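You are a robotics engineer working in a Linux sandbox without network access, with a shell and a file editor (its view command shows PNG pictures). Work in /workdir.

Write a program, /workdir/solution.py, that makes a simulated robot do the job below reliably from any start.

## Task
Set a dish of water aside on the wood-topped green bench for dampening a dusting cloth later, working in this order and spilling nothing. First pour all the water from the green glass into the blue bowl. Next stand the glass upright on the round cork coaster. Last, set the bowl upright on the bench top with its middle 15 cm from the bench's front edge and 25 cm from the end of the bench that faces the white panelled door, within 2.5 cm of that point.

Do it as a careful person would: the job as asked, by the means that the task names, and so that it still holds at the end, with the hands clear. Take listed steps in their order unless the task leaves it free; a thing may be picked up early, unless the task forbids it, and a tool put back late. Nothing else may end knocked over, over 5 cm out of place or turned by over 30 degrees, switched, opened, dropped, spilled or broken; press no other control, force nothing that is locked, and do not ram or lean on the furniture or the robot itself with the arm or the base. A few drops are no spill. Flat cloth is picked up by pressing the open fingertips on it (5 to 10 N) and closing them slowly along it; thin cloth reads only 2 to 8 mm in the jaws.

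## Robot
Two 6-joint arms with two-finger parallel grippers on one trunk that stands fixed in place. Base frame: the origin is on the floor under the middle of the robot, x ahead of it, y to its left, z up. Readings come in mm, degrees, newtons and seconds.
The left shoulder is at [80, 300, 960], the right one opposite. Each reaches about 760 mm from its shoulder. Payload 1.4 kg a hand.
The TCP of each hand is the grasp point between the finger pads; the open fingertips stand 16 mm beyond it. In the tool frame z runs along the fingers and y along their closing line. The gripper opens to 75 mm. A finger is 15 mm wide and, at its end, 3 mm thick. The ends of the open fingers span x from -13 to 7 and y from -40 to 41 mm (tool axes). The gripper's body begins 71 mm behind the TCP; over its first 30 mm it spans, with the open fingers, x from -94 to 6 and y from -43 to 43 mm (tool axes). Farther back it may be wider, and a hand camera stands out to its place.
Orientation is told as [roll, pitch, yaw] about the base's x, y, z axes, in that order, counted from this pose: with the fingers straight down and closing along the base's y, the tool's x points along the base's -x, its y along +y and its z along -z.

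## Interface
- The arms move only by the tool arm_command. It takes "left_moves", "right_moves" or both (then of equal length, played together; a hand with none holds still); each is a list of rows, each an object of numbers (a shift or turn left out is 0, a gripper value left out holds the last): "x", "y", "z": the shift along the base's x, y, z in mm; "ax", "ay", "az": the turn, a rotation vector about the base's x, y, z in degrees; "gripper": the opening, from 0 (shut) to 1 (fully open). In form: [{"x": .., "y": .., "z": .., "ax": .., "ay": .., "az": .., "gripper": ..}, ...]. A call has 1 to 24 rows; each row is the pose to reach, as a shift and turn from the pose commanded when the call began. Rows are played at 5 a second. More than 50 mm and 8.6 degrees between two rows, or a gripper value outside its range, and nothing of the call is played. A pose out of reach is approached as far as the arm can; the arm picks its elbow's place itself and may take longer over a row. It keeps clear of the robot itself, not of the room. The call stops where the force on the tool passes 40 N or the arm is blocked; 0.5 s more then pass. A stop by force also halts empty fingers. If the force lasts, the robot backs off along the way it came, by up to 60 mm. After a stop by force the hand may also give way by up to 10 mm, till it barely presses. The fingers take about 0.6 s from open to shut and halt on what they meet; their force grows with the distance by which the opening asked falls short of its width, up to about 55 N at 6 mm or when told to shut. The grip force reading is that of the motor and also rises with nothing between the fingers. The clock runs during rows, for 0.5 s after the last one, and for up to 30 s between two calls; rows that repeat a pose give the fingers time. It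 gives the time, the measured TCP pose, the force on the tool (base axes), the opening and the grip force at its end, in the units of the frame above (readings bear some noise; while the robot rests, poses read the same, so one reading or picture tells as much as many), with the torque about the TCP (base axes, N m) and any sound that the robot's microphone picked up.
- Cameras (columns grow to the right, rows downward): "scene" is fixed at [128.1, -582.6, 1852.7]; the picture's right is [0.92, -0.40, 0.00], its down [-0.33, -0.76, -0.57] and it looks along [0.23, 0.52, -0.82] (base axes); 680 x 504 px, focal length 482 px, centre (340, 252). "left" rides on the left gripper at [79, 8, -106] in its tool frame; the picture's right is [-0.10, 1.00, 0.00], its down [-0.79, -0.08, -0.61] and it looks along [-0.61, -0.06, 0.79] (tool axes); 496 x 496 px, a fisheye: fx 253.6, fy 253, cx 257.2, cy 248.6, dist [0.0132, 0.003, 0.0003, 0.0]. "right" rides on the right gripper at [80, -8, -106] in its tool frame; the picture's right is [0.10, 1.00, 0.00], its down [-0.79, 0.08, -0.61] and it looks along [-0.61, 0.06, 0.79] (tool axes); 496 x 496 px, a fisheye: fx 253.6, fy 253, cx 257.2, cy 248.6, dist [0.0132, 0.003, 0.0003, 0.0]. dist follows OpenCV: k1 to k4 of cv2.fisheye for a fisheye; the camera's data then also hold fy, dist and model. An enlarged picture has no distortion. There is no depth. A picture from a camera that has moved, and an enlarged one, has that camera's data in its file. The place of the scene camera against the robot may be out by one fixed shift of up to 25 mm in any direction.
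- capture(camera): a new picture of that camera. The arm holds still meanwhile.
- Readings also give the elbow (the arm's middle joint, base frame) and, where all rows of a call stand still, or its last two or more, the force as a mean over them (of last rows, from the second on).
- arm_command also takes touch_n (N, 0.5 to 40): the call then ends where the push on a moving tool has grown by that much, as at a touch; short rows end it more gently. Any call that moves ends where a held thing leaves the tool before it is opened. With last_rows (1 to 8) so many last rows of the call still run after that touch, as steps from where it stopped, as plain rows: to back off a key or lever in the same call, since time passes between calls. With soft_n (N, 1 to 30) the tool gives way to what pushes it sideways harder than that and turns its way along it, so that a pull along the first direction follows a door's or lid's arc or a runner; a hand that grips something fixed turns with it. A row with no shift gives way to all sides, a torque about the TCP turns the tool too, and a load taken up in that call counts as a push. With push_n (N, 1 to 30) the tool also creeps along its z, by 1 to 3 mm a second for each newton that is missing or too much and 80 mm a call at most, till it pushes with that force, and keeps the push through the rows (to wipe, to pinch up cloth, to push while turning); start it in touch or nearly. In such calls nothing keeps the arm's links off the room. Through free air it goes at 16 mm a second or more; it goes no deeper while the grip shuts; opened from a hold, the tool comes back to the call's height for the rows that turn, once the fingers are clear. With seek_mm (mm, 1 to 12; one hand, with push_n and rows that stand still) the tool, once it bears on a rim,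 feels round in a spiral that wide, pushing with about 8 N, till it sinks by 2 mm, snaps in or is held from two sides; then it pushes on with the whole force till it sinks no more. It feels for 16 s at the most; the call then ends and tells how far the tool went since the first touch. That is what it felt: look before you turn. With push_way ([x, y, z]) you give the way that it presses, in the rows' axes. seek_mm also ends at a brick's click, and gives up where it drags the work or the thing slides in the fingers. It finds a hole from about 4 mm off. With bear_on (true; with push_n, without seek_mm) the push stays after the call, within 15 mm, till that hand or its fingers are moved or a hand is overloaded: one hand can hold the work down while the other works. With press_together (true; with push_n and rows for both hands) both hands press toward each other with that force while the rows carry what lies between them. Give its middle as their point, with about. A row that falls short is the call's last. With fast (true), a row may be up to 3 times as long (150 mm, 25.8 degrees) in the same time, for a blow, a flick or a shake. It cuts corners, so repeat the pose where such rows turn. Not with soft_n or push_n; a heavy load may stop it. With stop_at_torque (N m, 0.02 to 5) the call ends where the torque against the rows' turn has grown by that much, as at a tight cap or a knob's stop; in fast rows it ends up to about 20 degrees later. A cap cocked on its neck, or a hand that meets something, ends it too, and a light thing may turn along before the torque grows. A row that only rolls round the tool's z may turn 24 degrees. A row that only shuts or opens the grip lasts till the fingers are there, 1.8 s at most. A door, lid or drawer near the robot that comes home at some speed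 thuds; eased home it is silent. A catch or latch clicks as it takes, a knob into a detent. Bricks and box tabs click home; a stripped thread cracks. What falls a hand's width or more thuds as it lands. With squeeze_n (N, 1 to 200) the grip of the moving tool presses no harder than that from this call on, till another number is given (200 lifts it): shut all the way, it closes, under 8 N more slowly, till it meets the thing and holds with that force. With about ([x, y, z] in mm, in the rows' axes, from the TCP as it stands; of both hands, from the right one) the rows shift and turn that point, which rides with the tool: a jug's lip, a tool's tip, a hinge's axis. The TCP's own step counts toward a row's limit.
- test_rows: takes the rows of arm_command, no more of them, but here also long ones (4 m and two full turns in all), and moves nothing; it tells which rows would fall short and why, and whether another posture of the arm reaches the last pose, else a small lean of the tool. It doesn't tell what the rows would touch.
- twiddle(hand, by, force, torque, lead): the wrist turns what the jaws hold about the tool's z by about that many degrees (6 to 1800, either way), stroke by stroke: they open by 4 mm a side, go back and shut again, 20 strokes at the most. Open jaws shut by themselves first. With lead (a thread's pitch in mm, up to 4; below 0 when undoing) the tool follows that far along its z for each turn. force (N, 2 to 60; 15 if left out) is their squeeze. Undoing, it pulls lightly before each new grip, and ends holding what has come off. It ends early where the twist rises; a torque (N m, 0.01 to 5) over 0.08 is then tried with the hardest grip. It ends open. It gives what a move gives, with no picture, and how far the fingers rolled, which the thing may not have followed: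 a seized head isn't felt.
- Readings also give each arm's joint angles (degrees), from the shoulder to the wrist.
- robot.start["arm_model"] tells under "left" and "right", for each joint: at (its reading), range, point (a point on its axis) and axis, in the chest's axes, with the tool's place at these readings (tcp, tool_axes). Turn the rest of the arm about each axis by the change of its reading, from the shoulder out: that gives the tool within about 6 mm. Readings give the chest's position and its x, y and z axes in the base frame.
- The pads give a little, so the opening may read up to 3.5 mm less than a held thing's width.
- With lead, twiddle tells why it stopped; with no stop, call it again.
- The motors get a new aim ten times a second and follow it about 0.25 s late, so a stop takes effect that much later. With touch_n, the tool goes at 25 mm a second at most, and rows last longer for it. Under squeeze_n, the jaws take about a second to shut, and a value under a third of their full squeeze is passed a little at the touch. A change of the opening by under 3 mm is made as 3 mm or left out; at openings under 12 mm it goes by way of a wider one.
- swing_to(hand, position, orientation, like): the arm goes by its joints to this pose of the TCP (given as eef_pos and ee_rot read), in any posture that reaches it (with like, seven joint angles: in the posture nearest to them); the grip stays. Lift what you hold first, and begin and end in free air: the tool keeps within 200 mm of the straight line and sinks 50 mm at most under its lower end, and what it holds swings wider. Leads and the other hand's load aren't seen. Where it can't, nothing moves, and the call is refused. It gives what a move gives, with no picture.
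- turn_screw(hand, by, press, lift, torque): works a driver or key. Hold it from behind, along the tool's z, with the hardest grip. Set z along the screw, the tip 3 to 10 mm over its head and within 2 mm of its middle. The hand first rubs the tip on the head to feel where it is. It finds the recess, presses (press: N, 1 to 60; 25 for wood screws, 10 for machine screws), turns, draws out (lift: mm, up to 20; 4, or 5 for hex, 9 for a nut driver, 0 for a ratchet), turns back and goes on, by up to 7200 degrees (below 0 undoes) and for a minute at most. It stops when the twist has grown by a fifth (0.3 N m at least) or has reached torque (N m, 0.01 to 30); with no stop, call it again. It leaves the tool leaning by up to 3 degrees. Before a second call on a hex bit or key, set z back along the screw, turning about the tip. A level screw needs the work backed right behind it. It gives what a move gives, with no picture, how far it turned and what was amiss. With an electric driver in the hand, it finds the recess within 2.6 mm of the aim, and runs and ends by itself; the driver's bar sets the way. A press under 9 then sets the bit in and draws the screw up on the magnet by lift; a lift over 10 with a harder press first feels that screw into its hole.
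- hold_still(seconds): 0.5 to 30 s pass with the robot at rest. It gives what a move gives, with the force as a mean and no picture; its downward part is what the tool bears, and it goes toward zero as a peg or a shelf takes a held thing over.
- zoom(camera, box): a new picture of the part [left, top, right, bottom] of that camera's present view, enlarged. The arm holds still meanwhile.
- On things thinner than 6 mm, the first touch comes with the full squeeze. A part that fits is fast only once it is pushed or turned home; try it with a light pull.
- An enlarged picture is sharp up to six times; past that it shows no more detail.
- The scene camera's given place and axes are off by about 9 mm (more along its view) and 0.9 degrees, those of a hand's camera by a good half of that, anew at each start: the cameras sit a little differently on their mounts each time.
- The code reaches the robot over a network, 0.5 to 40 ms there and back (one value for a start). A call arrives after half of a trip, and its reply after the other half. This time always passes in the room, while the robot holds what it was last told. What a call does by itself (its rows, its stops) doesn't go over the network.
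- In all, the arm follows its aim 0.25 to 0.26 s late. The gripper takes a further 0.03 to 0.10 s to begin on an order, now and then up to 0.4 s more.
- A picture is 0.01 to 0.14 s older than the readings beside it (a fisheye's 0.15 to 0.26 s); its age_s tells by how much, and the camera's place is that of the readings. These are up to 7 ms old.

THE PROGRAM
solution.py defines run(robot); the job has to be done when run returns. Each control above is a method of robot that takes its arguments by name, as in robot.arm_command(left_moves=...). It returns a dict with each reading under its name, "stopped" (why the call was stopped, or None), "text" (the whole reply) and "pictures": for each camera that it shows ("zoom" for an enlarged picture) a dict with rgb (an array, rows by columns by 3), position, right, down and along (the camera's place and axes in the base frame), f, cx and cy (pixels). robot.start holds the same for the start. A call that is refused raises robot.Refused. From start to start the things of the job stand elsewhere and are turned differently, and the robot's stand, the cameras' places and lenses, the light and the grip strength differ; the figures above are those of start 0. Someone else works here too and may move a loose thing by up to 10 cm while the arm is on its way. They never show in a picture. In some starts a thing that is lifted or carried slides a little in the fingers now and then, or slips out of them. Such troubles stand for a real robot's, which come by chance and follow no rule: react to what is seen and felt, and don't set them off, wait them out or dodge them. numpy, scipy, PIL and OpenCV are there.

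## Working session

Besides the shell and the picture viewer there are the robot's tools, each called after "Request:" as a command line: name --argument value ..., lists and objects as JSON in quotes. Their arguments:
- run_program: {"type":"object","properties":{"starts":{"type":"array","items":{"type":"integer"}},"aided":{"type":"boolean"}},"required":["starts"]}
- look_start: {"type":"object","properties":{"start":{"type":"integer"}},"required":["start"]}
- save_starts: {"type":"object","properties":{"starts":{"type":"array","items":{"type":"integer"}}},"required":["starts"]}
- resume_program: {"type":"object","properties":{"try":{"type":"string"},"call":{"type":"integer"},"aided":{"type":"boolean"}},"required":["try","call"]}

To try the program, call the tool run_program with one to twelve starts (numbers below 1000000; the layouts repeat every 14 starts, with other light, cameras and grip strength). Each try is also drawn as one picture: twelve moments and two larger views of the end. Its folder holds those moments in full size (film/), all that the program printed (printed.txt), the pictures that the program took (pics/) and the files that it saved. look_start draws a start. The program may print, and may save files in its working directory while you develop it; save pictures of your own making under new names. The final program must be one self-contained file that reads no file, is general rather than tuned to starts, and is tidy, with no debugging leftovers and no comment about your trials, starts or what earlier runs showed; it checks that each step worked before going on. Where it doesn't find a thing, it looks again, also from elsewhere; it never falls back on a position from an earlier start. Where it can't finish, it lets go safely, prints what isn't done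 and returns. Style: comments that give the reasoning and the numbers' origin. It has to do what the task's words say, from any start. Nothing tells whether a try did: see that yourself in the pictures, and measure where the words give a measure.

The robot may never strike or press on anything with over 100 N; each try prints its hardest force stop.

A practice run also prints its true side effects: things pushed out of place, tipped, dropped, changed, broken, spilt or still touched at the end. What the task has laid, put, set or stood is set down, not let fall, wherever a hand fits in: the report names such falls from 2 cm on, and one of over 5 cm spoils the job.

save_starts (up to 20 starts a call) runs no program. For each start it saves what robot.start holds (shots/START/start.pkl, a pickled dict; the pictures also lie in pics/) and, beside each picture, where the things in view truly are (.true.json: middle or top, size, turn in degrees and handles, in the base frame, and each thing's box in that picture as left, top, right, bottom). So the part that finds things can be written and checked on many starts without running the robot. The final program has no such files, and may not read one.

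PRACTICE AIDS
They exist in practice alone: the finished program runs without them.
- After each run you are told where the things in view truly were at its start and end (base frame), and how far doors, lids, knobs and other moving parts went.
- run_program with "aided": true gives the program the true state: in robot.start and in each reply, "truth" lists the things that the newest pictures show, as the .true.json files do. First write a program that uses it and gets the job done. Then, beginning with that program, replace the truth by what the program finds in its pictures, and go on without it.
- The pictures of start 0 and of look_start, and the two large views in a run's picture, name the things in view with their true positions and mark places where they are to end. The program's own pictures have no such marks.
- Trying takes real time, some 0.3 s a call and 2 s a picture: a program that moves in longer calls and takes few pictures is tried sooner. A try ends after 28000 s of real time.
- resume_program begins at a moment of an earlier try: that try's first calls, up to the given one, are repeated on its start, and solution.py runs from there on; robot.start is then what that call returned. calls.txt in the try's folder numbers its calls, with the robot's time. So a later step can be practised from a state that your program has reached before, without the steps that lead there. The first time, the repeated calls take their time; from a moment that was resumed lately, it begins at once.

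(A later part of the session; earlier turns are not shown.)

```bash
cd /workdir; cat src/d_plan.py
```

```text
# ---------------------------------------------------------------- where the arms can go

# What is built into the room, as boxes (low corner, high corner) in the bench frame.
BENCH_BOX = np.array([(0, 0, -900), (BENCH_DEPTH, 3000, 0)])
FIXTURES = np.array([[(180, 962, 0), (550, 1105, 22)],  # the can press: its board,
                     [(208, 987, 0), (550, 1085, 112)],  # its body
                     [(440, 987, 0), (550, 1085, 600)],  # and its lever
                     [(70, 1195, 0), (560, 3000, 80)],  # the tools beyond it
                     [(BENCH_DEPTH, -900, -900), (900, 3000, 900)]])  # the wall
TRUNK_BOX = np.array([(-200, -450, 0), (145, 450, 895)])
MAST = np.array([-30.0, 0.0, 900.0]), 45.0, 1000.0  # foot, radius, height

THINGS_HEIGHT = 140.0  # over the tallest loose thing, the glass on the coaster
CARRY_HEIGHT = 22.0  # low, so that a thing that slips comes to no harm
STANDOFF = 80.0  # the open fingertips are then 30 mm clear of the glass
SPINS = np.arange(-170.0, 180.0, 10.0)

# The pour: tilt, and the lip's distance short of the bowl's middle and its height over the bench.
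# The glass keeps 13 mm off the bowl's rim, and the lip is well inside that rim from 35 degrees on,
# before even a glass filled to 25 mm under its rim runs. At 112 degrees it drains completely.
POUR = np.array([(0, 88, 153), (18, 58, 143), (35, 36, 128), (60, 28, 108), (90, 22, 96), (112, 18, 96)], float)


class Grip:
    """How a thing sits in a hand: its foot and its axes in the tool frame."""

    def __init__(self, arm, thing, foot, rest):
        self.arm, self.thing, self.foot, self.rest = arm, thing, foot, rest
        self.dip = math.degrees(math.asin(-rest[2, 2]))

    def joints(self, feet, spin, back=0.0, tilt=np.eye(3)):
        """With the thing at feet, turned by spin and then tilted, and the tool drawn back by a shift in its frame."""
        tool = tilt @ about(2, spin) @ self.rest.T
        return self.arm.joints_for(feet + apply(tool, back - self.foot), tool)

    def pouring(self, bowl, azimuth, spin, extra, tilts):
        """Joints at these tilts of a pour toward an azimuth, extra mm higher than the lowest."""
        short, height = (np.interp(tilts, POUR[:, 0], POUR[:, k])[..., None] for k in (1, 2))
        lips = bowl - short * heading(azimuth) + (height + np.expand_dims(extra * ramp(tilts, 0, 60), -1)) * UP
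        tilt = about(2, azimuth) @ about(1, tilts) @ about(2, -azimuth)
        feet = lips - apply(tilt, self.thing.radius * heading(azimuth) + self.thing.height * UP)
        return self.joints(feet, spin, tilt=tilt)

    def skin(self):
        """Points all over the thing, tool frame."""
        heights = np.linspace(*self.thing.rings[[0, -1], 1], 6)
        radii = np.interp(heights, self.thing.rings[:, 1], self.thing.rings[:, 0])
        return placed(self.foot, self.rest, np.concatenate([r * circle(12) + h * UP for r, h in zip(radii, heights)]))


def side_grips(arm, glass):
    """The flatter the hand, the farther it reaches, but the higher it must hold to keep its camera off the bench."""
    for dip, height in ((5, 104), (10, 95), (15, 86), (22, 80), (30, 80), (40, 84)):
        rest = tool_axes(0, dip).T
        yield Grip(arm, glass, rest @ (-height * UP), rest)


def rim_grips(arm, bowl):
    """One finger inside and one outside, flat on the wall (which leans 16 degrees), 14 mm under the rim."""
    for dip in (80, 65, 50, 38):
        for side in (1, -1):
            rest = (about(0, -16 * side) @ tool_axes(0, dip)).T
            yield Grip(arm, bowl, rest @ -np.array([0, 59.0 * side, 49.0]), rest)


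def to_box(points, box):
    return norm(np.maximum(np.maximum(box[0] - points, points - box[1]), 0))


def to_post(points, foot, radius, height):
    across, above = norm((points - foot)[..., :2]) - radius, points[..., 2] - foot[2] - height
    return np.hypot(np.maximum(across, 0), np.maximum(above, 0)) + np.minimum(np.maximum(across, above), 0)


def merit_of(room, paths):
    """Room counts, the more the scarcer it is, and a wrist that is swung or rolled far counts against."""
    swing, roll = np.nan_to_num(np.abs(paths[..., 4:]).max(1)).T
    return 12 * np.log(np.maximum(room, 1)) - (swing / 30) ** 2 - (roll / 70) ** 2


class Planner:
    """Chooses grips, pours and ways by the room that they leave."""

    def __init__(self, world):
        self.world = world
        self.random = np.random.default_rng(0)
        self.blind = True  # till the bench has been searched, anything may stand anywhere on it

    def gaps(self, arm, q, held=None, ignore=()):
        """For each joint set, the gap in mm to each obstacle, and last to the joints' limits.

        What is flat or belongs to the robot is well known, and counts as that much farther off.
        """
        q = np.reshape(q, (-1, 6))
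        limits = 4 * np.minimum(joint_room(q), 78 - np.abs(np.nan_to_num(q[:, 4])))  # beyond, hand meets wrist
        able = limits > 0
        posture = arm.posture(q[able])
        middles, radii = posture.balls(JAW_MM)
        hand, upper_arm = middles[:, :HAND_BALLS], middles[:, -4:]
        own = norm(hand[:, :, None] - upper_arm[:, None]) - radii[-4:] - radii[:HAND_BALLS, None]
        gaps = [own.min(-1) + 15, to_box(hand - arm.shift, TRUNK_BOX) - radii[:HAND_BALLS] + 15,
                to_box(self.world.in_bench(middles), BENCH_BOX) - radii + 20]
        if self.blind:
            gaps.append(to_box(self.world.in_bench(middles), BENCH_BOX + THINGS_HEIGHT * UP) - radii)
        if held:
            skin = placed(posture.tcp, posture.axes, held.skin())
            middles, radii = np.concatenate([middles, skin], 1), np.r_[radii, np.zeros(skin.shape[1])]
            gaps.append(to_box(self.world.in_bench(skin), BENCH_BOX) + 25)
            if self.world.coaster not in ignore:  # what slips over its edge would land askew
                apart = norm((posture.tcp + posture.axes @ held.foot - self.world.foot(self.world.coaster))[:, None, :2])
                gaps.append(apart - self.world.coaster.radius - held.thing.rings[0, 0] + 20)
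        in_bench = self.world.in_bench(middles)
        gaps += [to_box(in_bench, box) - radii for box in FIXTURES] + [to_post(middles - arm.shift, *MAST) - radii]
        for thing in self.world.things:
            if thing.known and not thing.holder and thing not in ignore:
                gaps.append(to_post(middles, self.world.foot(thing), thing.radius, thing.height) - radii + 25 * thing.flat)
        for other in self.world.arms.values():
            if other is not arm:
                theirs, sizes = other.posture().balls(JAW_MM)
                gaps.append((cdist(middles.reshape(-1, 3), theirs) - sizes).min(1).reshape(middles.shape[:2]) - radii - 10)
        table = np.full((len(q), len(gaps) + 1), -99.0)
        table[able] = np.column_stack([gap.min(1) for gap in gaps] + [limits[able]])
        return table

    def room(self, arm, q, held=None, ignore=()):
        """The least gap; over 50 mm, more is no better."""
        return np.minimum(self.gaps(arm, q, held, ignore).min(1), 50).reshape(np.shape(q)[:-1])

    def views(self, arm, target):
        """Joint sets, best first, that show the hand's camera a point from nearby, with the hand
        above all things, the arm out of the scene camera's lines of sight to them, and room left
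        round the bowl for the other hand."""
        yaw, dip, distance = self.random.uniform((-80, 25, 280), (80, 70, 800), (1500, 3)).T
        axes = tool_axes(yaw, dip)
        q = arm.joints_for(target - distance[:, None] * axes[..., 2] - axes @ self.world.mounts[arm.name][0], axes)
        good = (self.room(arm, q) > 35) & ~self.low(arm, q)
        q, distance = q[good], distance[good]
        middles, radii = arm.posture(q).balls(JAW_MM)
        merit = -distance / 20 - (q[:, 4] / 20) ** 2
        merit -= 40 * ramp((norm(middles - self.world.foot(self.world.bowl) - 150 * UP) - radii).min(1), 300, 200)
        eye = np.array(self.world.link.robot.start["pictures"]["scene"]["position"])
        for thing in self.world.things:
            if thing.known:
                aside = norm(np.cross(middles - eye, unit(self.world.foot(thing) - eye))) - radii
                merit -= 12 * ramp(aside.min(1), 70, 10)
        return q[np.argsort(-merit)]

    @staticmethod
    def low(arm, q):
        """Whether the hand is down among the things, where one that is moved could get in its way."""
        middles, radii = arm.posture(q).balls(JAW_MM)
        return (middles[..., 2] - radii)[..., :HAND_BALLS].min(-1) < BENCH_HEIGHT + THINGS_HEIGHT + 15

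    def stands(self, grip, foot):
        """Ways to take or leave the thing at foot, best first: (merit, spin, way out in the tool frame)."""
        spins, steep = grid(SPINS, [angle for angle in (0, 30, 55) if grip.dip + angle < 90]).T
        ways = -about(1, steep)[..., 2]
        q = grip.joints(foot, spins[:, None], np.linspace(0, STANDOFF, 4)[:, None] * ways[:, None])
        lifted = grip.joints(foot + CARRY_HEIGHT * UP, spins)
        room = np.minimum(self.room(grip.arm, q, ignore=[grip.thing]).min(1),
                          self.room(grip.arm, lifted, grip, [grip.thing, self.world.coaster]) + 10)
        merit = merit_of(room, q) - 0.05 * steep - 0.01 * np.abs(q[:, 0] - grip.arm.q).max(1)
        return [(merit[k], spins[k], ways[k]) for k in np.argsort(-merit) if room[k] > 4]

    def pours(self, grip):
        """Ways to pour, best first: (merit, azimuth, spin, extra height). The hand stays beside the stream."""
        spins, across, extra = grid(SPINS[::2], (-90, -75, -60, -45, 45, 60, 75, 90), (0, 10, 20)).T
        azimuths, bowl = spins - across, self.world.foot(self.world.bowl)
        q = grip.pouring(bowl, azimuths[:, None], spins[:, None], extra[:, None], np.linspace(0, POUR[-1, 0], 8))
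        able = joint_room(q).min(1) > 3
        q, azimuths, spins, extra = q[able], azimuths[able], spins[able], extra[able]
        # The glass's own way past the bowl is set by POUR.
        room = np.minimum(self.room(grip.arm, q, ignore=[grip.thing]),
                          self.room(grip.arm, q, grip, [grip.thing, self.world.bowl])).min(1)
        far = norm(bowl - 120 * heading(azimuths) - self.world.foot(grip.thing))
        merit = merit_of(room, q) - 0.3 * extra - 0.015 * far
        return [(merit[k], azimuths[k], spins[k], extra[k]) for k in np.argsort(-merit) if room[k] > 10]

    def route(self, arm, start, goal, stops, joints_of, held=None):
        """Shortest clear way from start to goal by way of any of the stops, as joint paths, one a leg.

        Legs are checked only once the shortest way uses them. Near its ends a way may have as
        little room as these have. None if there is no way.
        """
        states = np.vstack([start, goal, stops])
        q = joints_of(states)
        gaps, posture = self.gaps(arm, q, held), arm.posture(np.nan_to_num(q))
        marks = np.hstack([posture.tcp, posture.wrist / 2, posture.axes[..., 0] * 80])
        if gaps[1, -1] <= 0:
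            return None

        def leg(a, b, margin):
            path = joints_of(np.linspace(states[a], states[b], int(norm(marks[a] - marks[b]) / 12) + 3))
            tcp = arm.posture(path).tcp
            need = np.minimum(*[gaps[end] - 3 + 0.15 * norm(tcp - posture.tcp[end])[:, None] for end in (0, 1)])
            return path if np.all(self.gaps(arm, path, held) >= np.minimum(need, margin)) else None

        for margin in (35, 20, 10):
            usable = (gaps.min(1) >= margin) | (np.arange(len(states)) < 2)
            cost = np.where(usable & usable[:, None], cdist(marks, marks) + 50, np.inf)  # a stop costs 50 mm
            legs = {}
            for _ in range(300):
                distances, before = dijkstra(cost, indices=0, return_predecessors=True)
                if not np.isfinite(distances[1]):
                    break
                way = [1]
                while way[0]:
                    way.insert(0, before[way[0]])
                for a, b in zip(way, way[1:]):
                    if (a, b) not in legs:
                        legs[a, b] = leg(a, b, margin)
                    if legs[a, b] is None:
                        cost[a, b] = cost[b, a] = np.inf
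                        break
                else:
                    return [legs[pair] for pair in zip(way, way[1:])]
        return None

    def free_route(self, arm, goal):
        """For the empty hand, by its joints."""
        ends = arm.posture(np.array([arm.q, goal]))
        stops = [arm.joints_for(ends.tcp + up * UP - back * ends.axes[..., 2], ends.axes)
                 for up, back in grid((0, 50, 110, 180), (0, 60))[1:]]
        reach, azimuth, height, swing, dip = self.random.uniform((250, -70, 1030, -50, 0), (600, 70, 1330, 50, 80), (120, 5)).T
        tcp = np.array([60, 300 * arm.side, 0]) + reach[:, None] * heading(azimuth) + height[:, None] * UP
        stops.append(arm.joints_for(tcp, tool_axes(azimuth + swing, dip)))
        return self.route(arm, arm.q, goal, np.nan_to_num(np.vstack(stops)), lambda q: q)

    def carry_route(self, grip, foot, spin):
        """For a thing held upright; the stops are (x, y, z, spin). Over things only where there is no way round."""
        here, axes = self.world.frame(grip.thing)
        ends = np.array([np.r_[here, azimuth_of(axes[:, 0])], np.r_[foot, spin]])
        for heights in ([CARRY_HEIGHT], [CARRY_HEIGHT, 100, 170]):
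            stops = ends[0] + self.random.uniform(0, 1, (150, 1)) * (ends[1] - ends[0])
            stops += self.random.normal(0, (70, 70, 0, 30), (150, 4))
            stops = np.vstack([np.repeat(ends, 8, 0), stops])
            stops[:, 2] = BENCH_HEIGHT + self.random.choice(heights, len(stops))
            over_bench = self.world.in_bench(stops[:, :3])[:, :2].min(1) > grip.thing.radius
            legs = self.route(grip.arm, *ends, stops[over_bench], lambda s: grip.joints(s[:, :3], s[:, 3]), grip)
            if legs:
                return legs
        return None
```

```bash
cd /workdir; cat src/e_job.py; cat dev/devlog.py
```

```text
# ---------------------------------------------------------------- the job

BOWL_GOAL = (150.0, 250.0)  # bench frame: from the front edge and from the end by the door
HOP = 75.0  # between two looks while a hand is down among the things
GLASS_WEIGHT, BOWL_WEIGHT, WATER_WEIGHT = 2.6, 3.0, 0.7  # first guesses; the arm's sag corrects them


class Job:
    def __init__(self, robot):
        self.link = Link(robot)
        self.left, self.right = Arm(self.link, "left"), Arm(self.link, "right")
        self.world = World(self.link, [self.left, self.right])
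        self.planner = Planner(self.world)
        self.grip = None  # how the thing in hand sat there when the present plan was made
        self.grip_width = 0.0
        self.way_out = -UP  # tool frame
        self.poured = False

    # Looking

    def watch(self, *cameras):
        """Look, and have the plan made anew if it no longer fits what is seen."""
        world = self.world
        before = {thing: world.own_pose(thing)[0].copy() for thing in world.things if thing.known}
        world.look(*cameras)
        log('look', cameras, describe(self))
        if self.grip:
            self.check_hold()
        for thing in world.things:
            if thing.missed and not thing.seen and not thing.holder:
                raise Changed(f"the {thing.name} is gone from its place")
            if thing.known and (thing not in before or norm(world.own_pose(thing)[0] - before[thing]) > 9):
                raise Changed(f"the {thing.name} has moved")

    def look_at(self, arm, target):
        for q in self.planner.views(arm, target)[:4]:
            legs = self.planner.free_route(arm, q)
            if legs:
                for leg in legs:
                    self.go(arm, leg)
                self.world.look("scene", arm.name)
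                log('look_at', arm.name, describe(self))
                return True
        return False

    def find(self, thing):
        """Look from ever new places till the thing is seen: near where it was, then all over the bench."""
        world = self.world
        arms = [arm for arm in (self.left, self.right) if not (self.grip and self.grip.arm is arm)]
        for k, (x, y) in enumerate(np.tile(grid((150, 350), (750, 350, 1000)), (2, 1))):
            if thing.seen:
                return True
            thing.known = thing.known and k < 3
            target = world.foot(thing) if thing.known else world.on_bench(x, y)
            self.look_at(min(arms, key=lambda arm: norm(arm.posture().shoulder - target) + 300 * self.planner.random.random()), target)
        return thing.seen

    def need(self, *things):
        for thing in things:
            if (not thing.known or thing.missed and not thing.seen) and not thing.holder and not self.find(thing):
                raise GiveUp(f"the {thing.name} is nowhere to be seen")

    def survey(self):
        """Find the bench and the things. Views from several postures also tell the arms' errors."""
        world = self.world
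        world.look("scene")
        if not world.front_known:
            raise GiveUp("the bench is nowhere to be seen")
        for arm, along in ((self.left, 800), (self.right, 450), (self.right, 100), (self.left, 450)):
            self.look_at(arm, world.on_bench(200, along))
        if not world.end_known:
            raise GiveUp("the end of the bench is nowhere to be seen")
        self.need(world.glass, world.bowl, world.coaster)
        if not world.can.known:
            self.find(world.can)
        self.planner.blind = False

    # Moving

    def go(self, arm, path, within=8.0):
        """Move, slowly with a load or among the things, and check that the arm got there."""
        path = np.reshape(path, (-1, 6))
        if self.grip and self.grip.arm is arm:
            arm.move(path, 13, 4)
        elif self.planner.low(arm, path).any():
            arm.move(path, 16, 5)
        else:
            arm.move(path)
        first = arm.miss(path[-1])
        if first > 35:
            raise Interrupted("the arm fell short")
        arm.settle(path[-1], within)
        log('go', arm.name, 'miss %.1f -> %.1f' % (first, arm.miss(path[-1])), 'w %.2f' % arm.weight, 'width', arm.width)

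    def follow(self, arm, legs):
        """Go along a route; among the things in hops, with a look before each."""
        for path in legs:
            steps = np.r_[0, norm(np.diff(arm.posture(path).tcp, axis=0))] * self.planner.low(arm, path)
            count = math.ceil(steps.sum() / HOP)
            hops = np.ceil(np.cumsum(steps) / max(steps.sum(), 1) * count - 1e-6)
            for hop in np.split(path, np.flatnonzero(np.diff(hops[1:])) + 2):
                self.go(arm, hop)
                self.watch("scene", arm.name)

    # Holding

    def present_grip(self, thing):
        return Grip(thing.holder, thing, *self.world.own_pose(thing))

    def check_hold(self):
        arm, thing = self.grip.arm, self.grip.thing
        grip = self.present_grip(thing)
        if abs(arm.width - self.grip_width) > 3.5:
            raise Interrupted(f"the {thing.name} has slipped")
        if -grip.foot @ grip.rest[:, 2] > thing.height - 7 or abs(grip.dip - self.grip.dip) > 15:
            raise Interrupted(f"the {thing.name} has slid too far in the fingers")

    def take(self, thing, arm, grips, later_merit):
        """Unless it is held already, lift the thing with the grip that also suits what is to follow."""
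        if thing.holder:
            self.grip = self.present_grip(thing)
            return self.grip
        self.need(thing)
        options = []
        for grip in grips(arm, thing):
            later = later_merit(grip)
            if later > -np.inf:
                options += [(merit + later, grip, spin, way) for merit, spin, way in self.planner.stands(grip, self.world.foot(thing))[:3]]
        for merit, grip, spin, way in sorted(options, key=lambda option: -option[0])[:8]:
            legs = self.planner.free_route(arm, grip.joints(self.world.foot(thing), spin, STANDOFF * way))
            if legs:
                break
        else:
            raise GiveUp(f"the hand cannot get at the {thing.name}")
        log('take', thing.name, 'dip %.0f spin %.0f merit %.0f' % (grip.dip, spin, merit), way, len(legs))
        self.way_out = way
        self.follow(arm, legs)
        # The glass has 5 mm to spare on each side, so the aim is put right twice on the way in.
        for far, near in ((STANDOFF, 35), (35, 0)):
            path = grip.joints(self.world.foot(thing), spin, np.linspace(far, near, 5)[:, None] * way)
            if not joint_room(path).min() > 0:
                raise Changed("the grip is out of reach after all")
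            self.go(arm, path[0], within=2)
            self.go(arm, path[1:], within=2)
            self.watch(arm.name)
        arm.grip(0)
        log('shut', arm.width)
        wall = (58, 69) if thing is self.world.glass else (2, 16)
        if not wall[0] < arm.width < wall[1]:
            raise Interrupted(f"the fingers have missed the {thing.name}")
        foot = self.world.foot(thing)
        self.world.attach(thing, arm, spin)
        self.grip, self.grip_width = self.present_grip(thing), arm.width
        self.lift(foot, spin)
        return self.take(thing, arm, grips, later_merit)

    def lift(self, foot, spin):
        grip, arm = self.grip, self.grip.arm
        is_glass = grip.thing is self.world.glass
        weight = (GLASS_WEIGHT if is_glass else BOWL_WEIGHT) + WATER_WEIGHT * (is_glass != self.poured)
        arm.weight_at = grip.foot + 0.4 * grip.thing.height * grip.rest[:, 2]
        path = grip.joints(foot + np.linspace(0, CARRY_HEIGHT, 9)[1:, None] * UP, spin)
        arm.play(path, weight)
        first = arm.miss(path[-1])
        arm.settle(path[-1], 4)
        log('lift miss %.1f -> %.1f w %.2f' % (first, arm.miss(path[-1]), arm.weight), arm.width)
        self.watch(arm.name, "scene")

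    def put_down(self, foot, spin):
        """Stand the held thing at foot, let go of it and draw the hand back."""
        grip, arm = self.grip, self.grip.arm
        self.go(arm, grip.joints(foot + 6 * UP, spin), within=3)
        # The joints give by over 10 mm a newton. So with the load no longer made up for, the thing
        # surely rests on the surface, and an aim 5 mm too low presses by a mere half newton.
        arm.play(grip.joints(foot + np.linspace(5, -5, 8)[:, None] * UP, spin), weight=0)
        log('down', self.world.foot(grip.thing) - foot, arm.width)
        self.let_go(arm)

    def let_go(self, arm):
        arm.weight, arm.trim = 0.0, np.zeros(6)
        arm.play([arm.q])  # slack, so that the hand doesn't spring away
        if self.grip:
            self.world.detach(self.grip.thing)
            self.grip = None
        arm.grip(JAW_MM)
        if arm.width < JAW_MM - 3:
            raise GiveUp("the fingers don't open")
        posture = arm.posture()
        path = arm.joints_for(posture.tcp + np.linspace(0, STANDOFF, 6)[1:, None] * (posture.axes @ self.way_out), posture.axes)
        self.go(arm, path[joint_room(path) > 0])

    def stand(self, goal):
        """Carry the held thing to the place that goal(grip) names, and leave it there."""
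        grip, arm = self.grip, self.grip.arm
        for _, spin, way, aside in self.places(grip, goal())[:6]:
            legs = self.planner.carry_route(grip, goal() + aside + CARRY_HEIGHT * UP, spin)
            if legs:
                break
        else:
            raise Interrupted(f"held like this, the {grip.thing.name} cannot be brought to its place")
        log('stand', grip.thing.name, 'spin', spin, way, aside, len(legs))
        self.follow(arm, legs)
        self.grip, self.way_out = self.present_grip(grip.thing), way
        self.go(arm, self.grip.joints(goal() + aside + CARRY_HEIGHT * UP, spin), within=3)
        self.put_down(goal() + aside, spin)

    def places(self, grip, goal):
        """As Planner.stands, but at the end of the arm's reach up to 18 mm short of goal."""
        options = []
        for short in (0, 6, 12, 18):
            aside = -short * heading(azimuth_of(goal - grip.arm.posture().shoulder))
            options += [(merit - short, spin, way, aside) for merit, spin, way in self.planner.stands(grip, goal + aside)[:2]]
        return sorted(options, key=lambda option: -option[0])

    def recover(self):
        """After a mishap: put down what is held, right where it is, and get the hands clear."""
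        if self.grip:
            arm, thing = self.grip.arm, self.grip.thing
            foot, axes = self.world.frame(thing)
            if abs(arm.width - self.grip_width) < 3.5:
                self.grip = self.present_grip(thing)
                self.put_down(self.world.ground(foot), azimuth_of(axes[:, 0]))
            else:
                self.let_go(arm)
        for arm in (self.left, self.right):
            if arm.width < JAW_MM - 3:
                self.let_go(arm)
        self.world.look("scene", "left", "right")

    # The steps

    def pour(self):
        world, planner, arm = self.world, self.planner, self.left
        self.need(world.bowl, world.coaster)
        grip = self.take(world.glass, arm, side_grips, lambda grip: best(planner.pours(grip)) + best(self.places(grip, self.on_coaster())))
        for _, azimuth, spin, extra in planner.pours(grip)[:6]:
            start = arm.posture(grip.pouring(world.foot(world.bowl), azimuth, spin, extra, 0.0))
            legs = planner.carry_route(grip, start.tcp + start.axes @ grip.foot, spin)
            if legs:
                break
        else:
            raise Interrupted("held like this, the glass cannot be poured from")
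        log('pour', azimuth, spin, extra, len(legs))
        self.follow(arm, legs)

        def tilted(tilts):
            return self.present_grip(world.glass).pouring(world.foot(world.bowl), azimuth, spin, extra, tilts)

        full, tilt = POUR[-1, 0], 0.0
        empty = min(arm.weight, GLASS_WEIGHT)
        way_back = tilted(np.linspace(0, full, 20))
        try:
            # 3 degrees a row give a calm stream. The last look comes before any water can run.
            arm.play(tilted(np.arange(0, 31, 3.0)))
            arm.settle(tilted(30.0), 4)
            self.watch("scene", "left")
            arm.play(tilted(np.arange(30, 73, 3.0)))
            log('72', arm.miss(tilted(72.0)), describe(self))
            arm.play(tilted(np.linspace(74.5, full, 16)), weight=empty)
            log('112', arm.miss(tilted(full)), describe(self))
            arm.settle(tilted(full), 6)
            self.link.call("hold_still", seconds=3)
            world.look("scene", "left")
            foot, axes = world.frame(world.glass)
            lip = foot + world.glass.height * axes[:, 2] - world.glass.radius * unit(UP - axes[2, 2] * axes[:, 2])
            log('poured', angle_between(axes[:, 2], UP), lip - world.foot(world.bowl), 'w', arm.weight, describe(self))
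            self.poured = angle_between(axes[:, 2], UP) > 100
        finally:
            reached = np.argmin(norm(way_back - arm.q))
            arm.move(way_back[reached::-1], 20, 6)
            arm.settle(way_back[0], 4)
            log('upright w', arm.weight)
        self.watch("scene", "left")
        return self.poured

    def on_coaster(self):
        return self.world.ground(self.world.foot(self.world.coaster))

    def bowl_goal(self):
        return self.world.on_bench(*BOWL_GOAL)

    def bring(self, thing, arm, grips, goal, tolerance):
        """True once the thing has been seen to stand at goal(); else one try at getting it there."""
        if not thing.holder and thing.seen and norm((self.world.foot(thing) - goal())[:2]) < tolerance:
            return True
        self.take(thing, arm, grips, lambda grip: best(self.places(grip, goal())))
        self.stand(goal)
        self.world.look(arm.name)
        self.look_at(arm, goal())
        self.find(thing)
        log('placed', thing.name, self.world.foot(thing) - goal())
        return False

    def stand_glass(self):
        self.need(self.world.coaster)
        return self.bring(self.world.glass, self.left, side_grips, self.on_coaster, 20)

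    def set_bowl(self):
        return self.bring(self.world.bowl, self.right, rim_grips, self.bowl_goal, 12)

    def persist(self, step):
        """Repeat a step till it reports success. Each repeat starts from what is seen then."""
        mishaps = 0
        for _ in range(25):
            try:
                if step():
                    return
            except Changed as change:
                log('CHANGED', change)
            except Interrupted as mishap:
                log('INTERRUPTED', mishap)
                mishaps += 1
                self.recover()
                if mishaps > 6:
                    raise GiveUp(str(mishap))
        raise GiveUp("it did not come right in many tries")


def best(options):
    return options[0][0] if options else -np.inf


def run(robot):
    job = Job(robot)
    steps = [("pouring the water into the bowl", job.pour),
             ("standing the glass on the coaster", job.stand_glass),
             ("setting the bowl at its place", job.set_bowl)]
    try:
        job.survey()
        while steps:
            job.persist(steps[0][1])
            steps.pop(0)
        print("Done: the water is in the bowl, the glass on the coaster and the bowl at its place.")
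    except (GiveUp, Interrupted, robot.Refused) as reason:
        print(f"Not done: {', '.join(name for name, _ in steps)}; {reason}.")
        try:
            job.recover()
        except (GiveUp, Interrupted, robot.Refused) as reason:
            print(f"The hands could not be cleared; {reason}.")

import pickle, time
np.set_printoptions(precision=1,suppress=True,linewidth=220)
NAMES={'glass':'water glass','bowl':'stoneware bowl','can':'empty can','coaster':'cork coaster'}
TRUTH={}; CALLS=[]
def log(*a): print(len(CALLS)-1,*a)
def describe(job):
    w=job.world; out=''
    for t in w.things:
        if not t.known: out+=f' {t.name[:3]}?'; continue
        f,ax=w.frame(t); out+=f' {t.name[:3]}{"+" if t.seen else "!" if t.missed else "-"}'
        T=TRUTH.get(NAMES[t.name])
        if T and 'centre' in T: out+=str(f+ax[:,2]*{'glass':65,'bowl':31,'can':61,'coaster':3}[t.name]-T['centre']).replace('  ',' ').replace('[ ','[')
        else: out+=str(f.round())
        if t.holder:
            g=job.present_grip(t); out+=' H(h %.1f dip %.1f z %.1f tilt %.1f)'%(-g.foot@g.rest[:,2],g.dip,f[2]-900,angle_between(ax[:,2],UP))
    return out
class Logged:
    def __init__(s,robot):
        s._r=robot; s.start=robot.start; s.Refused=robot.Refused; s.note('start',{},robot.start)
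    def note(s,name,kw,r):
        CALLS.append((name,kw,r))
        for t in r.get('truth') or []: TRUTH[t['name']]=t
        if r.get('stopped'): log('STOP',r['stopped'])
        for l in r.get('text','').split('\n'):
            if any(k in l for k in ('sound','reach','short','thud')): log('TEXT',l[:200])
    def __getattr__(s,name):
        def f(**kw):
            r=getattr(s._r,name)(**kw); s.note(name,kw,r); return r
        return f
_run=run
def run(robot):
    L=Logged(robot); t=time.process_time()
    try: _run(L)
    finally:
        pickle.dump(CALLS,open('log.pkl','wb')); print('cpu %.0f'%(time.process_time()-t),'pictures',sum(c[0]=='capture' for c in CALLS))
```

```bash
cd /workdir; cat dev/ce.py dev/cl.py; cat runs/009_start1/printed.txt | cut -c1-260; cat runs/009_start1/calls.txt | cut -c1-220 | tail -30; ls runs/009_start1 runs/010_start1
```

```text
import pickle,sys
for f in ('a_head','b_arm'): exec(open(f'/workdir/src/{f}.py').read())
np.set_printoptions(precision=1,suppress=True,linewidth=200)
L=pickle.load(open(f'../runs/{sys.argv[1]}/log.pkl','rb')); a,b=int(sys.argv[2]),int(sys.argv[3]); h=sys.argv[4] if len(sys.argv)>4 else 'left'
class R: start=L[0][2]
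link=Link(R); arm=Arm(link,h); p,A=arm.pose
for k,(n,kw,r) in enumerate(L[:b+1]):
    if 'left_eef_pos' not in r or k==0: continue
    link.readings=r
    m=(kw.get(h+'_moves') or [{}])[-1]; v=np.array([m.get(c,0) for c in ('x','y','z','ax','ay','az')],float)
    p=p+v[:3]; A=turn(v[3:])@A
    if k>=a: print(k,'err',arm.pose[0]-p,'qerr',arm.q-joints_for(arm.side,p,A),'F',r[h+'_force'],r[h+'_torque'],arm.width,'STOP' if r['stopped'] else '')
    if r['stopped']: p,A=arm.pose
import pickle,sys
for f in ('a_head','b_arm'): exec(open(f'/workdir/src/{f}.py').read())
np.set_printoptions(precision=1,suppress=True,linewidth=200)
L=pickle.load(open(f'../runs/{sys.argv[1]}/log.pkl','rb')); a,b=int(sys.argv[2]),int(sys.argv[3]); h=sys.argv[4] if len(sys.argv)>4 else 'left'
for k in range(a,min(b+1,len(L))):
    n,kw,r=L[k]
    if 'left_eef_pos' not in r: continue
    m=kw.get(h+'_moves') or [{}]
    print(k,r['time_s'],len(m),np.array([m[-1].get(c,0) for c in ('x','y','z','ax','ay','az')]),'->',r[h+'_eef_pos'],r[h+'_ee_rot'],'F',r[h+'_force'],'q',np.array(r[h+'_joint angles'])[[0,1,3,4,5,6]],r[h+'_gripper_width'],(r['stopped'] or '')[:60],[(t['centre'],t.get('tilt')) for t in r.get('truth') or [] if ('glass' if h=='left' else 'bowl') in t['name']])
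2 go left miss 3.6 -> 3.6 w 0.00 width 75.0
3 go left miss 2.6 -> 2.6 w 0.00 width 75.0
5 look_at left  gla+[-4.4 -4.8 -0. ] bow+[-3.6 -6.8 -0. ] can+[-5.3 -4.8 -0. ] coa+[-4.9 -5.  0. ]
6 go right miss 4.5 -> 4.5 w 0.00 width 75.0
8 look_at right  gla+[-2. -1.1 -0. ] bow+[-1. -2.9 -0. ] can+[-2.9 -1.9 -0. ] coa+[-2.5 -1.8 0.1]
9 go right miss 5.1 -> 5.1 w 0.00 width 75.0
11 look_at right  gla+[-2.8 -1.1 -0. ] bow+[-1.8 -2.9 0. ] can+[-3.5 -2. -0. ] coa+[-3.2 -1.8 0.1]
12 go left miss 1.2 -> 1.2 w 0.00 width 75.0
14 look_at left  gla+[-3.8 -0.9 -0. ] bow+[-2.7 -2.1 -0. ] can+[-3.8 -1.5 0. ] coa+[-3.7 -1.4 0.1]
14 take glass dip 5 spin -20 merit 117 [-0. -0. -1.] 1
15 go left miss 1.8 -> 1.8 w 0.00 width 75.0
17 look ('scene', 'left')  gla+[-3.9 -1. -0. ] bow+[-2.8 -2. -0. ] can-[-3.7 -1.4 0. ] coa+[-3.6 -1.3 0.1]
18 go left miss 3.3 -> 3.3 w 0.00 width 75.0
20 look ('scene', 'left')  gla+[-4. -0.9 -0. ] bow+[-2.8 -1.9 -0. ] can-[-3.6 -1.4 0. ] coa-[-3.6 -1.2 0.1]
21 go left miss 3.3 -> 3.3 w 0.00 width 75.0
23 look ('scene', 'left')  gla+[-3.8 -1. -0. ] bow+[-2.7 -2.  0. ] can+[-3.5 -1.5 -0. ] coa-[-3.4 -1.3 0.1]
24 go left miss 1.0 -> 1.0 w 0.00 width 75.0
27 go left miss 4.4 -> 1.5 w 0.00 width 75.0
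28 look ('left',)  gla+[-3.8 -1. -0. ] bow-[-2.6 -2.  0. ] can-[-3.4 -1.5 -0. ] coa-[-3.4 -1.3 0.1]
31 go left miss 3.7 -> 1.0 w 0.00 width 75.0
32 go left miss 0.9 -> 0.9 w 0.00 width 75.0
33 look ('left',)  gla+[-3.7 -0.9 -0. ] bow-[-2.6 -2.  0. ] can-[-3.4 -1.5 -0. ] coa-[-3.3 -1.3 0.1]
34 shut 66.0
35 STOP stopped in row 10 (left hand): the arm was blocked; the commanded pose is now the measured one
35 INTERRUPTED stopped in row 10 (left hand): the arm was blocked; the commanded pose is now the measured one
39 go left miss 4.9 -> 3.8 w 3.37 width 66.0
40 down [-1.4  0.3 -0.7] 66.0
45 go left miss 24.4 -> 2.2 w 0.00 width 75.0
48 take glass dip 5 spin -20 merit 119 [-0. -0. -1.] 1
49 go left miss 4.6 -> 4.6 w 0.00 width 75.0
51 look ('scene', 'left')  gla+[-2.9 -0.8 -0. ] bow+[-2.8 -2. -0. ] can+[-3.6 -1.6 0. ] coa-[-3.5 -1.3 0.1]
53 go left miss 5.4 -> 1.9 w 0.00 width 75.0
56 go left miss 15.4 -> 1.6 w 0.00 width 75.0
57 look ('left',)  gla+[-2.9 -0.8 -0. ] bow-[-2.7 -1.9 -0. ] can-[-3.5 -1.5 -0. ] coa-[-3.5 -1.2 0.1]
61 go left miss 2.7 -> 4.8 w 0.00 width 75.0
63 go left miss 7.4 -> 1.3 w 0.00 width 75.0
64 look ('left',)  gla+[-2.9 -0.8 -0. ] bow-[-2.7 -1.9 -0. ] can-[-3.5 -1.5 -0. ] coa-[-3.5 -1.2 0.1]
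65 shut 66.4
66 STOP stopped in row 10 (left hand): the arm was blocked; the commanded pose is now the measured one
66 INTERRUPTED stopped in row 10 (left hand): the arm was blocked; the commanded pose is now the measured one
68 STOP stopped in row 3 (left hand): the arm was blocked; the commanded pose is now the measured one
Not done: pouring the water into the bowl, standing the glass on the coaster, setting the bowl at its place; stopped in row 3 (left hand): the arm was blocked; the commanded pose is now the measured one.
72 go left miss 4.7 -> 4.8 w 4.77 width 66.4
73 down [ 4.7 -1.3 -1.2] 66.3
79 go left miss 25.8 -> 31.6 w 0.00 width 75.0
cpu 19 pictures 27
53 79.3 s arm_command
54 81.3 s arm_command
55 82.4 s arm_command
56 83.7 s arm_command
57 83.7 s capture
58 86.0 s arm_command
59 87.1 s arm_command
60 88.3 s arm_command
61 89.4 s arm_command
62 91.4 s arm_command
63 92.5 s arm_command
64 92.5 s capture
65 94.2 s arm_command
66 97.3 s arm_command
67 98.9 s arm_command
68 100.5 s arm_command
69 102.1 s arm_command
70 103.3 s arm_command
71 104.4 s arm_command
72 105.5 s arm_command
73 108.1 s arm_command
74 109.3 s arm_command
75 110.4 s arm_command
76 112.8 s arm_command
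77 113.9 s arm_command
78 115.1 s arm_command
79 116.2 s arm_command
80 116.3 s capture
81 116.7 s capture
82 117.4 s capture
runs/009_start1:
calls.txt
film
film.png
log.pkl
pics
printed.txt
solution.py

runs/010_start1:
calls.txt
film
film.png
printed.txt
solution.py
```

```bash
cd /workdir; tail -60 solution.py; cat runs/010_start1/printed.txt | cut -c1-260
```

```text
import numpy as np
np.set_printoptions(precision=1,suppress=True,linewidth=200)
def run(robot):
    S={'c':np.array(robot.start['left_eef_pos'])-[0,0,5]}
    def go(name,rows,**kw):
        r=robot.arm_command(left_moves=[dict(zip(('x','y','z','ax','ay'),map(float,v))) for v in rows],**kw)
        S['c']=S['c']+np.array(rows[-1][:3]); p=np.array(r['left_eef_pos'])
        print(name,r['time_s'],p,'err',p-S['c'],r['left_force'],(r['stopped'] or '')[:45])
        if r['stopped']: S['c']=p
        return not r['stopped']
    up=lambda n,h=70:[np.array([0,0,h,-2.2,-6])*k/n for k in range(1,n+1)]
    def relift(ok):
        if not ok: go(' relift',up(6,45))
    go('lift no tail',up(8))
    r=robot.hold_still(seconds=2); print('hold',r['left_eef_pos'],r['stopped'])
    relift(go('1 still',[[0,0,0]]))
    relift(go('1 row 3mm',[[0,0,3]]))
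    relift(go('2 rows 3mm',[[0,0,3]]*2))
    relift(go('6 still',[[0,0,0]]*6))
    relift(go('3 rows 3mm',[[0,0,3]]*3))
    relift(go('slow side 2mm',[[1*k,2*k,0] for k in range(1,13)]))
    relift(go('side 6mm',[[-2*k,-6*k,0] for k in range(1,5)]))
    relift(go('side + 4 still',[[2*k,6*k,0] for k in (1,2,3,4,4,4,4,4)]))
    relift(go('down + 4 still',[[0,0,-3*k] for k in (1,2,3,4,4,4,4,4)]))
    relift(go('up + 4 still',[[0,0,3*k] for k in (1,2,3,4,4,4,4,4)]))
    relift(go('roll + 4 still',[[0,0,0,2*k,-.7*k] for k in (1,2,3,4,4,4,4,4)]))
lift no tail 55.9 [ 673.3   58.  1040.4] err [  0.3   0.3 -63.4] [-0.1, 0.7, 0.1] stopped in row 8 (left hand): the arm was blo
hold [673.4, 58.0, 1040.4] None
1 still 59.1 [ 673.4   58.  1040.4] err [0.1 0.  0. ] [-1.2, 1.0, -1.1] 
1 row 3mm 59.9 [ 673.2   57.8 1040.6] err [-0.1 -0.2 -2.8] [-4.8, 0.4, -2.5] 
2 rows 3mm 60.8 [ 673.2   57.6 1040.9] err [-0.1 -0.4 -5.5] [-3.0, 1.5, -2.7] 
6 still 62.6 [ 673.3   57.6 1040.9] err [ 0.  -0.4 -5.5] [-3.6, 1.4, -3.1] 
3 rows 3mm 63.7 [ 673.1   57.3 1041.1] err [-0.2 -0.7 -8.3] [-3.1, 1.3, -3.5] 
slow side 2mm 66.7 [ 681.5   79.8 1040.9] err [-3.8 -2.2 -8.5] [-3.4, 1.5, -3.1] 
side 6mm 68.0 [ 676.5   61.3 1040.9] err [-0.8  3.3 -8.5] [-5.9, 4.0, -2.0] 
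side + 4 still 70.2 [ 683.2   80.8 1040.8] err [-2.1 -1.2 -8.6] [-2.4, 0.4, -0.7] 
down + 4 still 72.3 [ 683.9   81.  1039.9] err [-1.4 -1.   2.5] [1.2, 0.5, 0.1] 
up + 4 still 74.5 [ 683.4   80.3 1040.7] err [-1.9 -1.7 -8.7] [-4.8, 1.4, -2.8] 
roll + 4 still 76.6 [ 684.1   80.2 1041.9] err [-1.2 -1.8 -7.5] [-1.7, 1.8, -1.3] 
```

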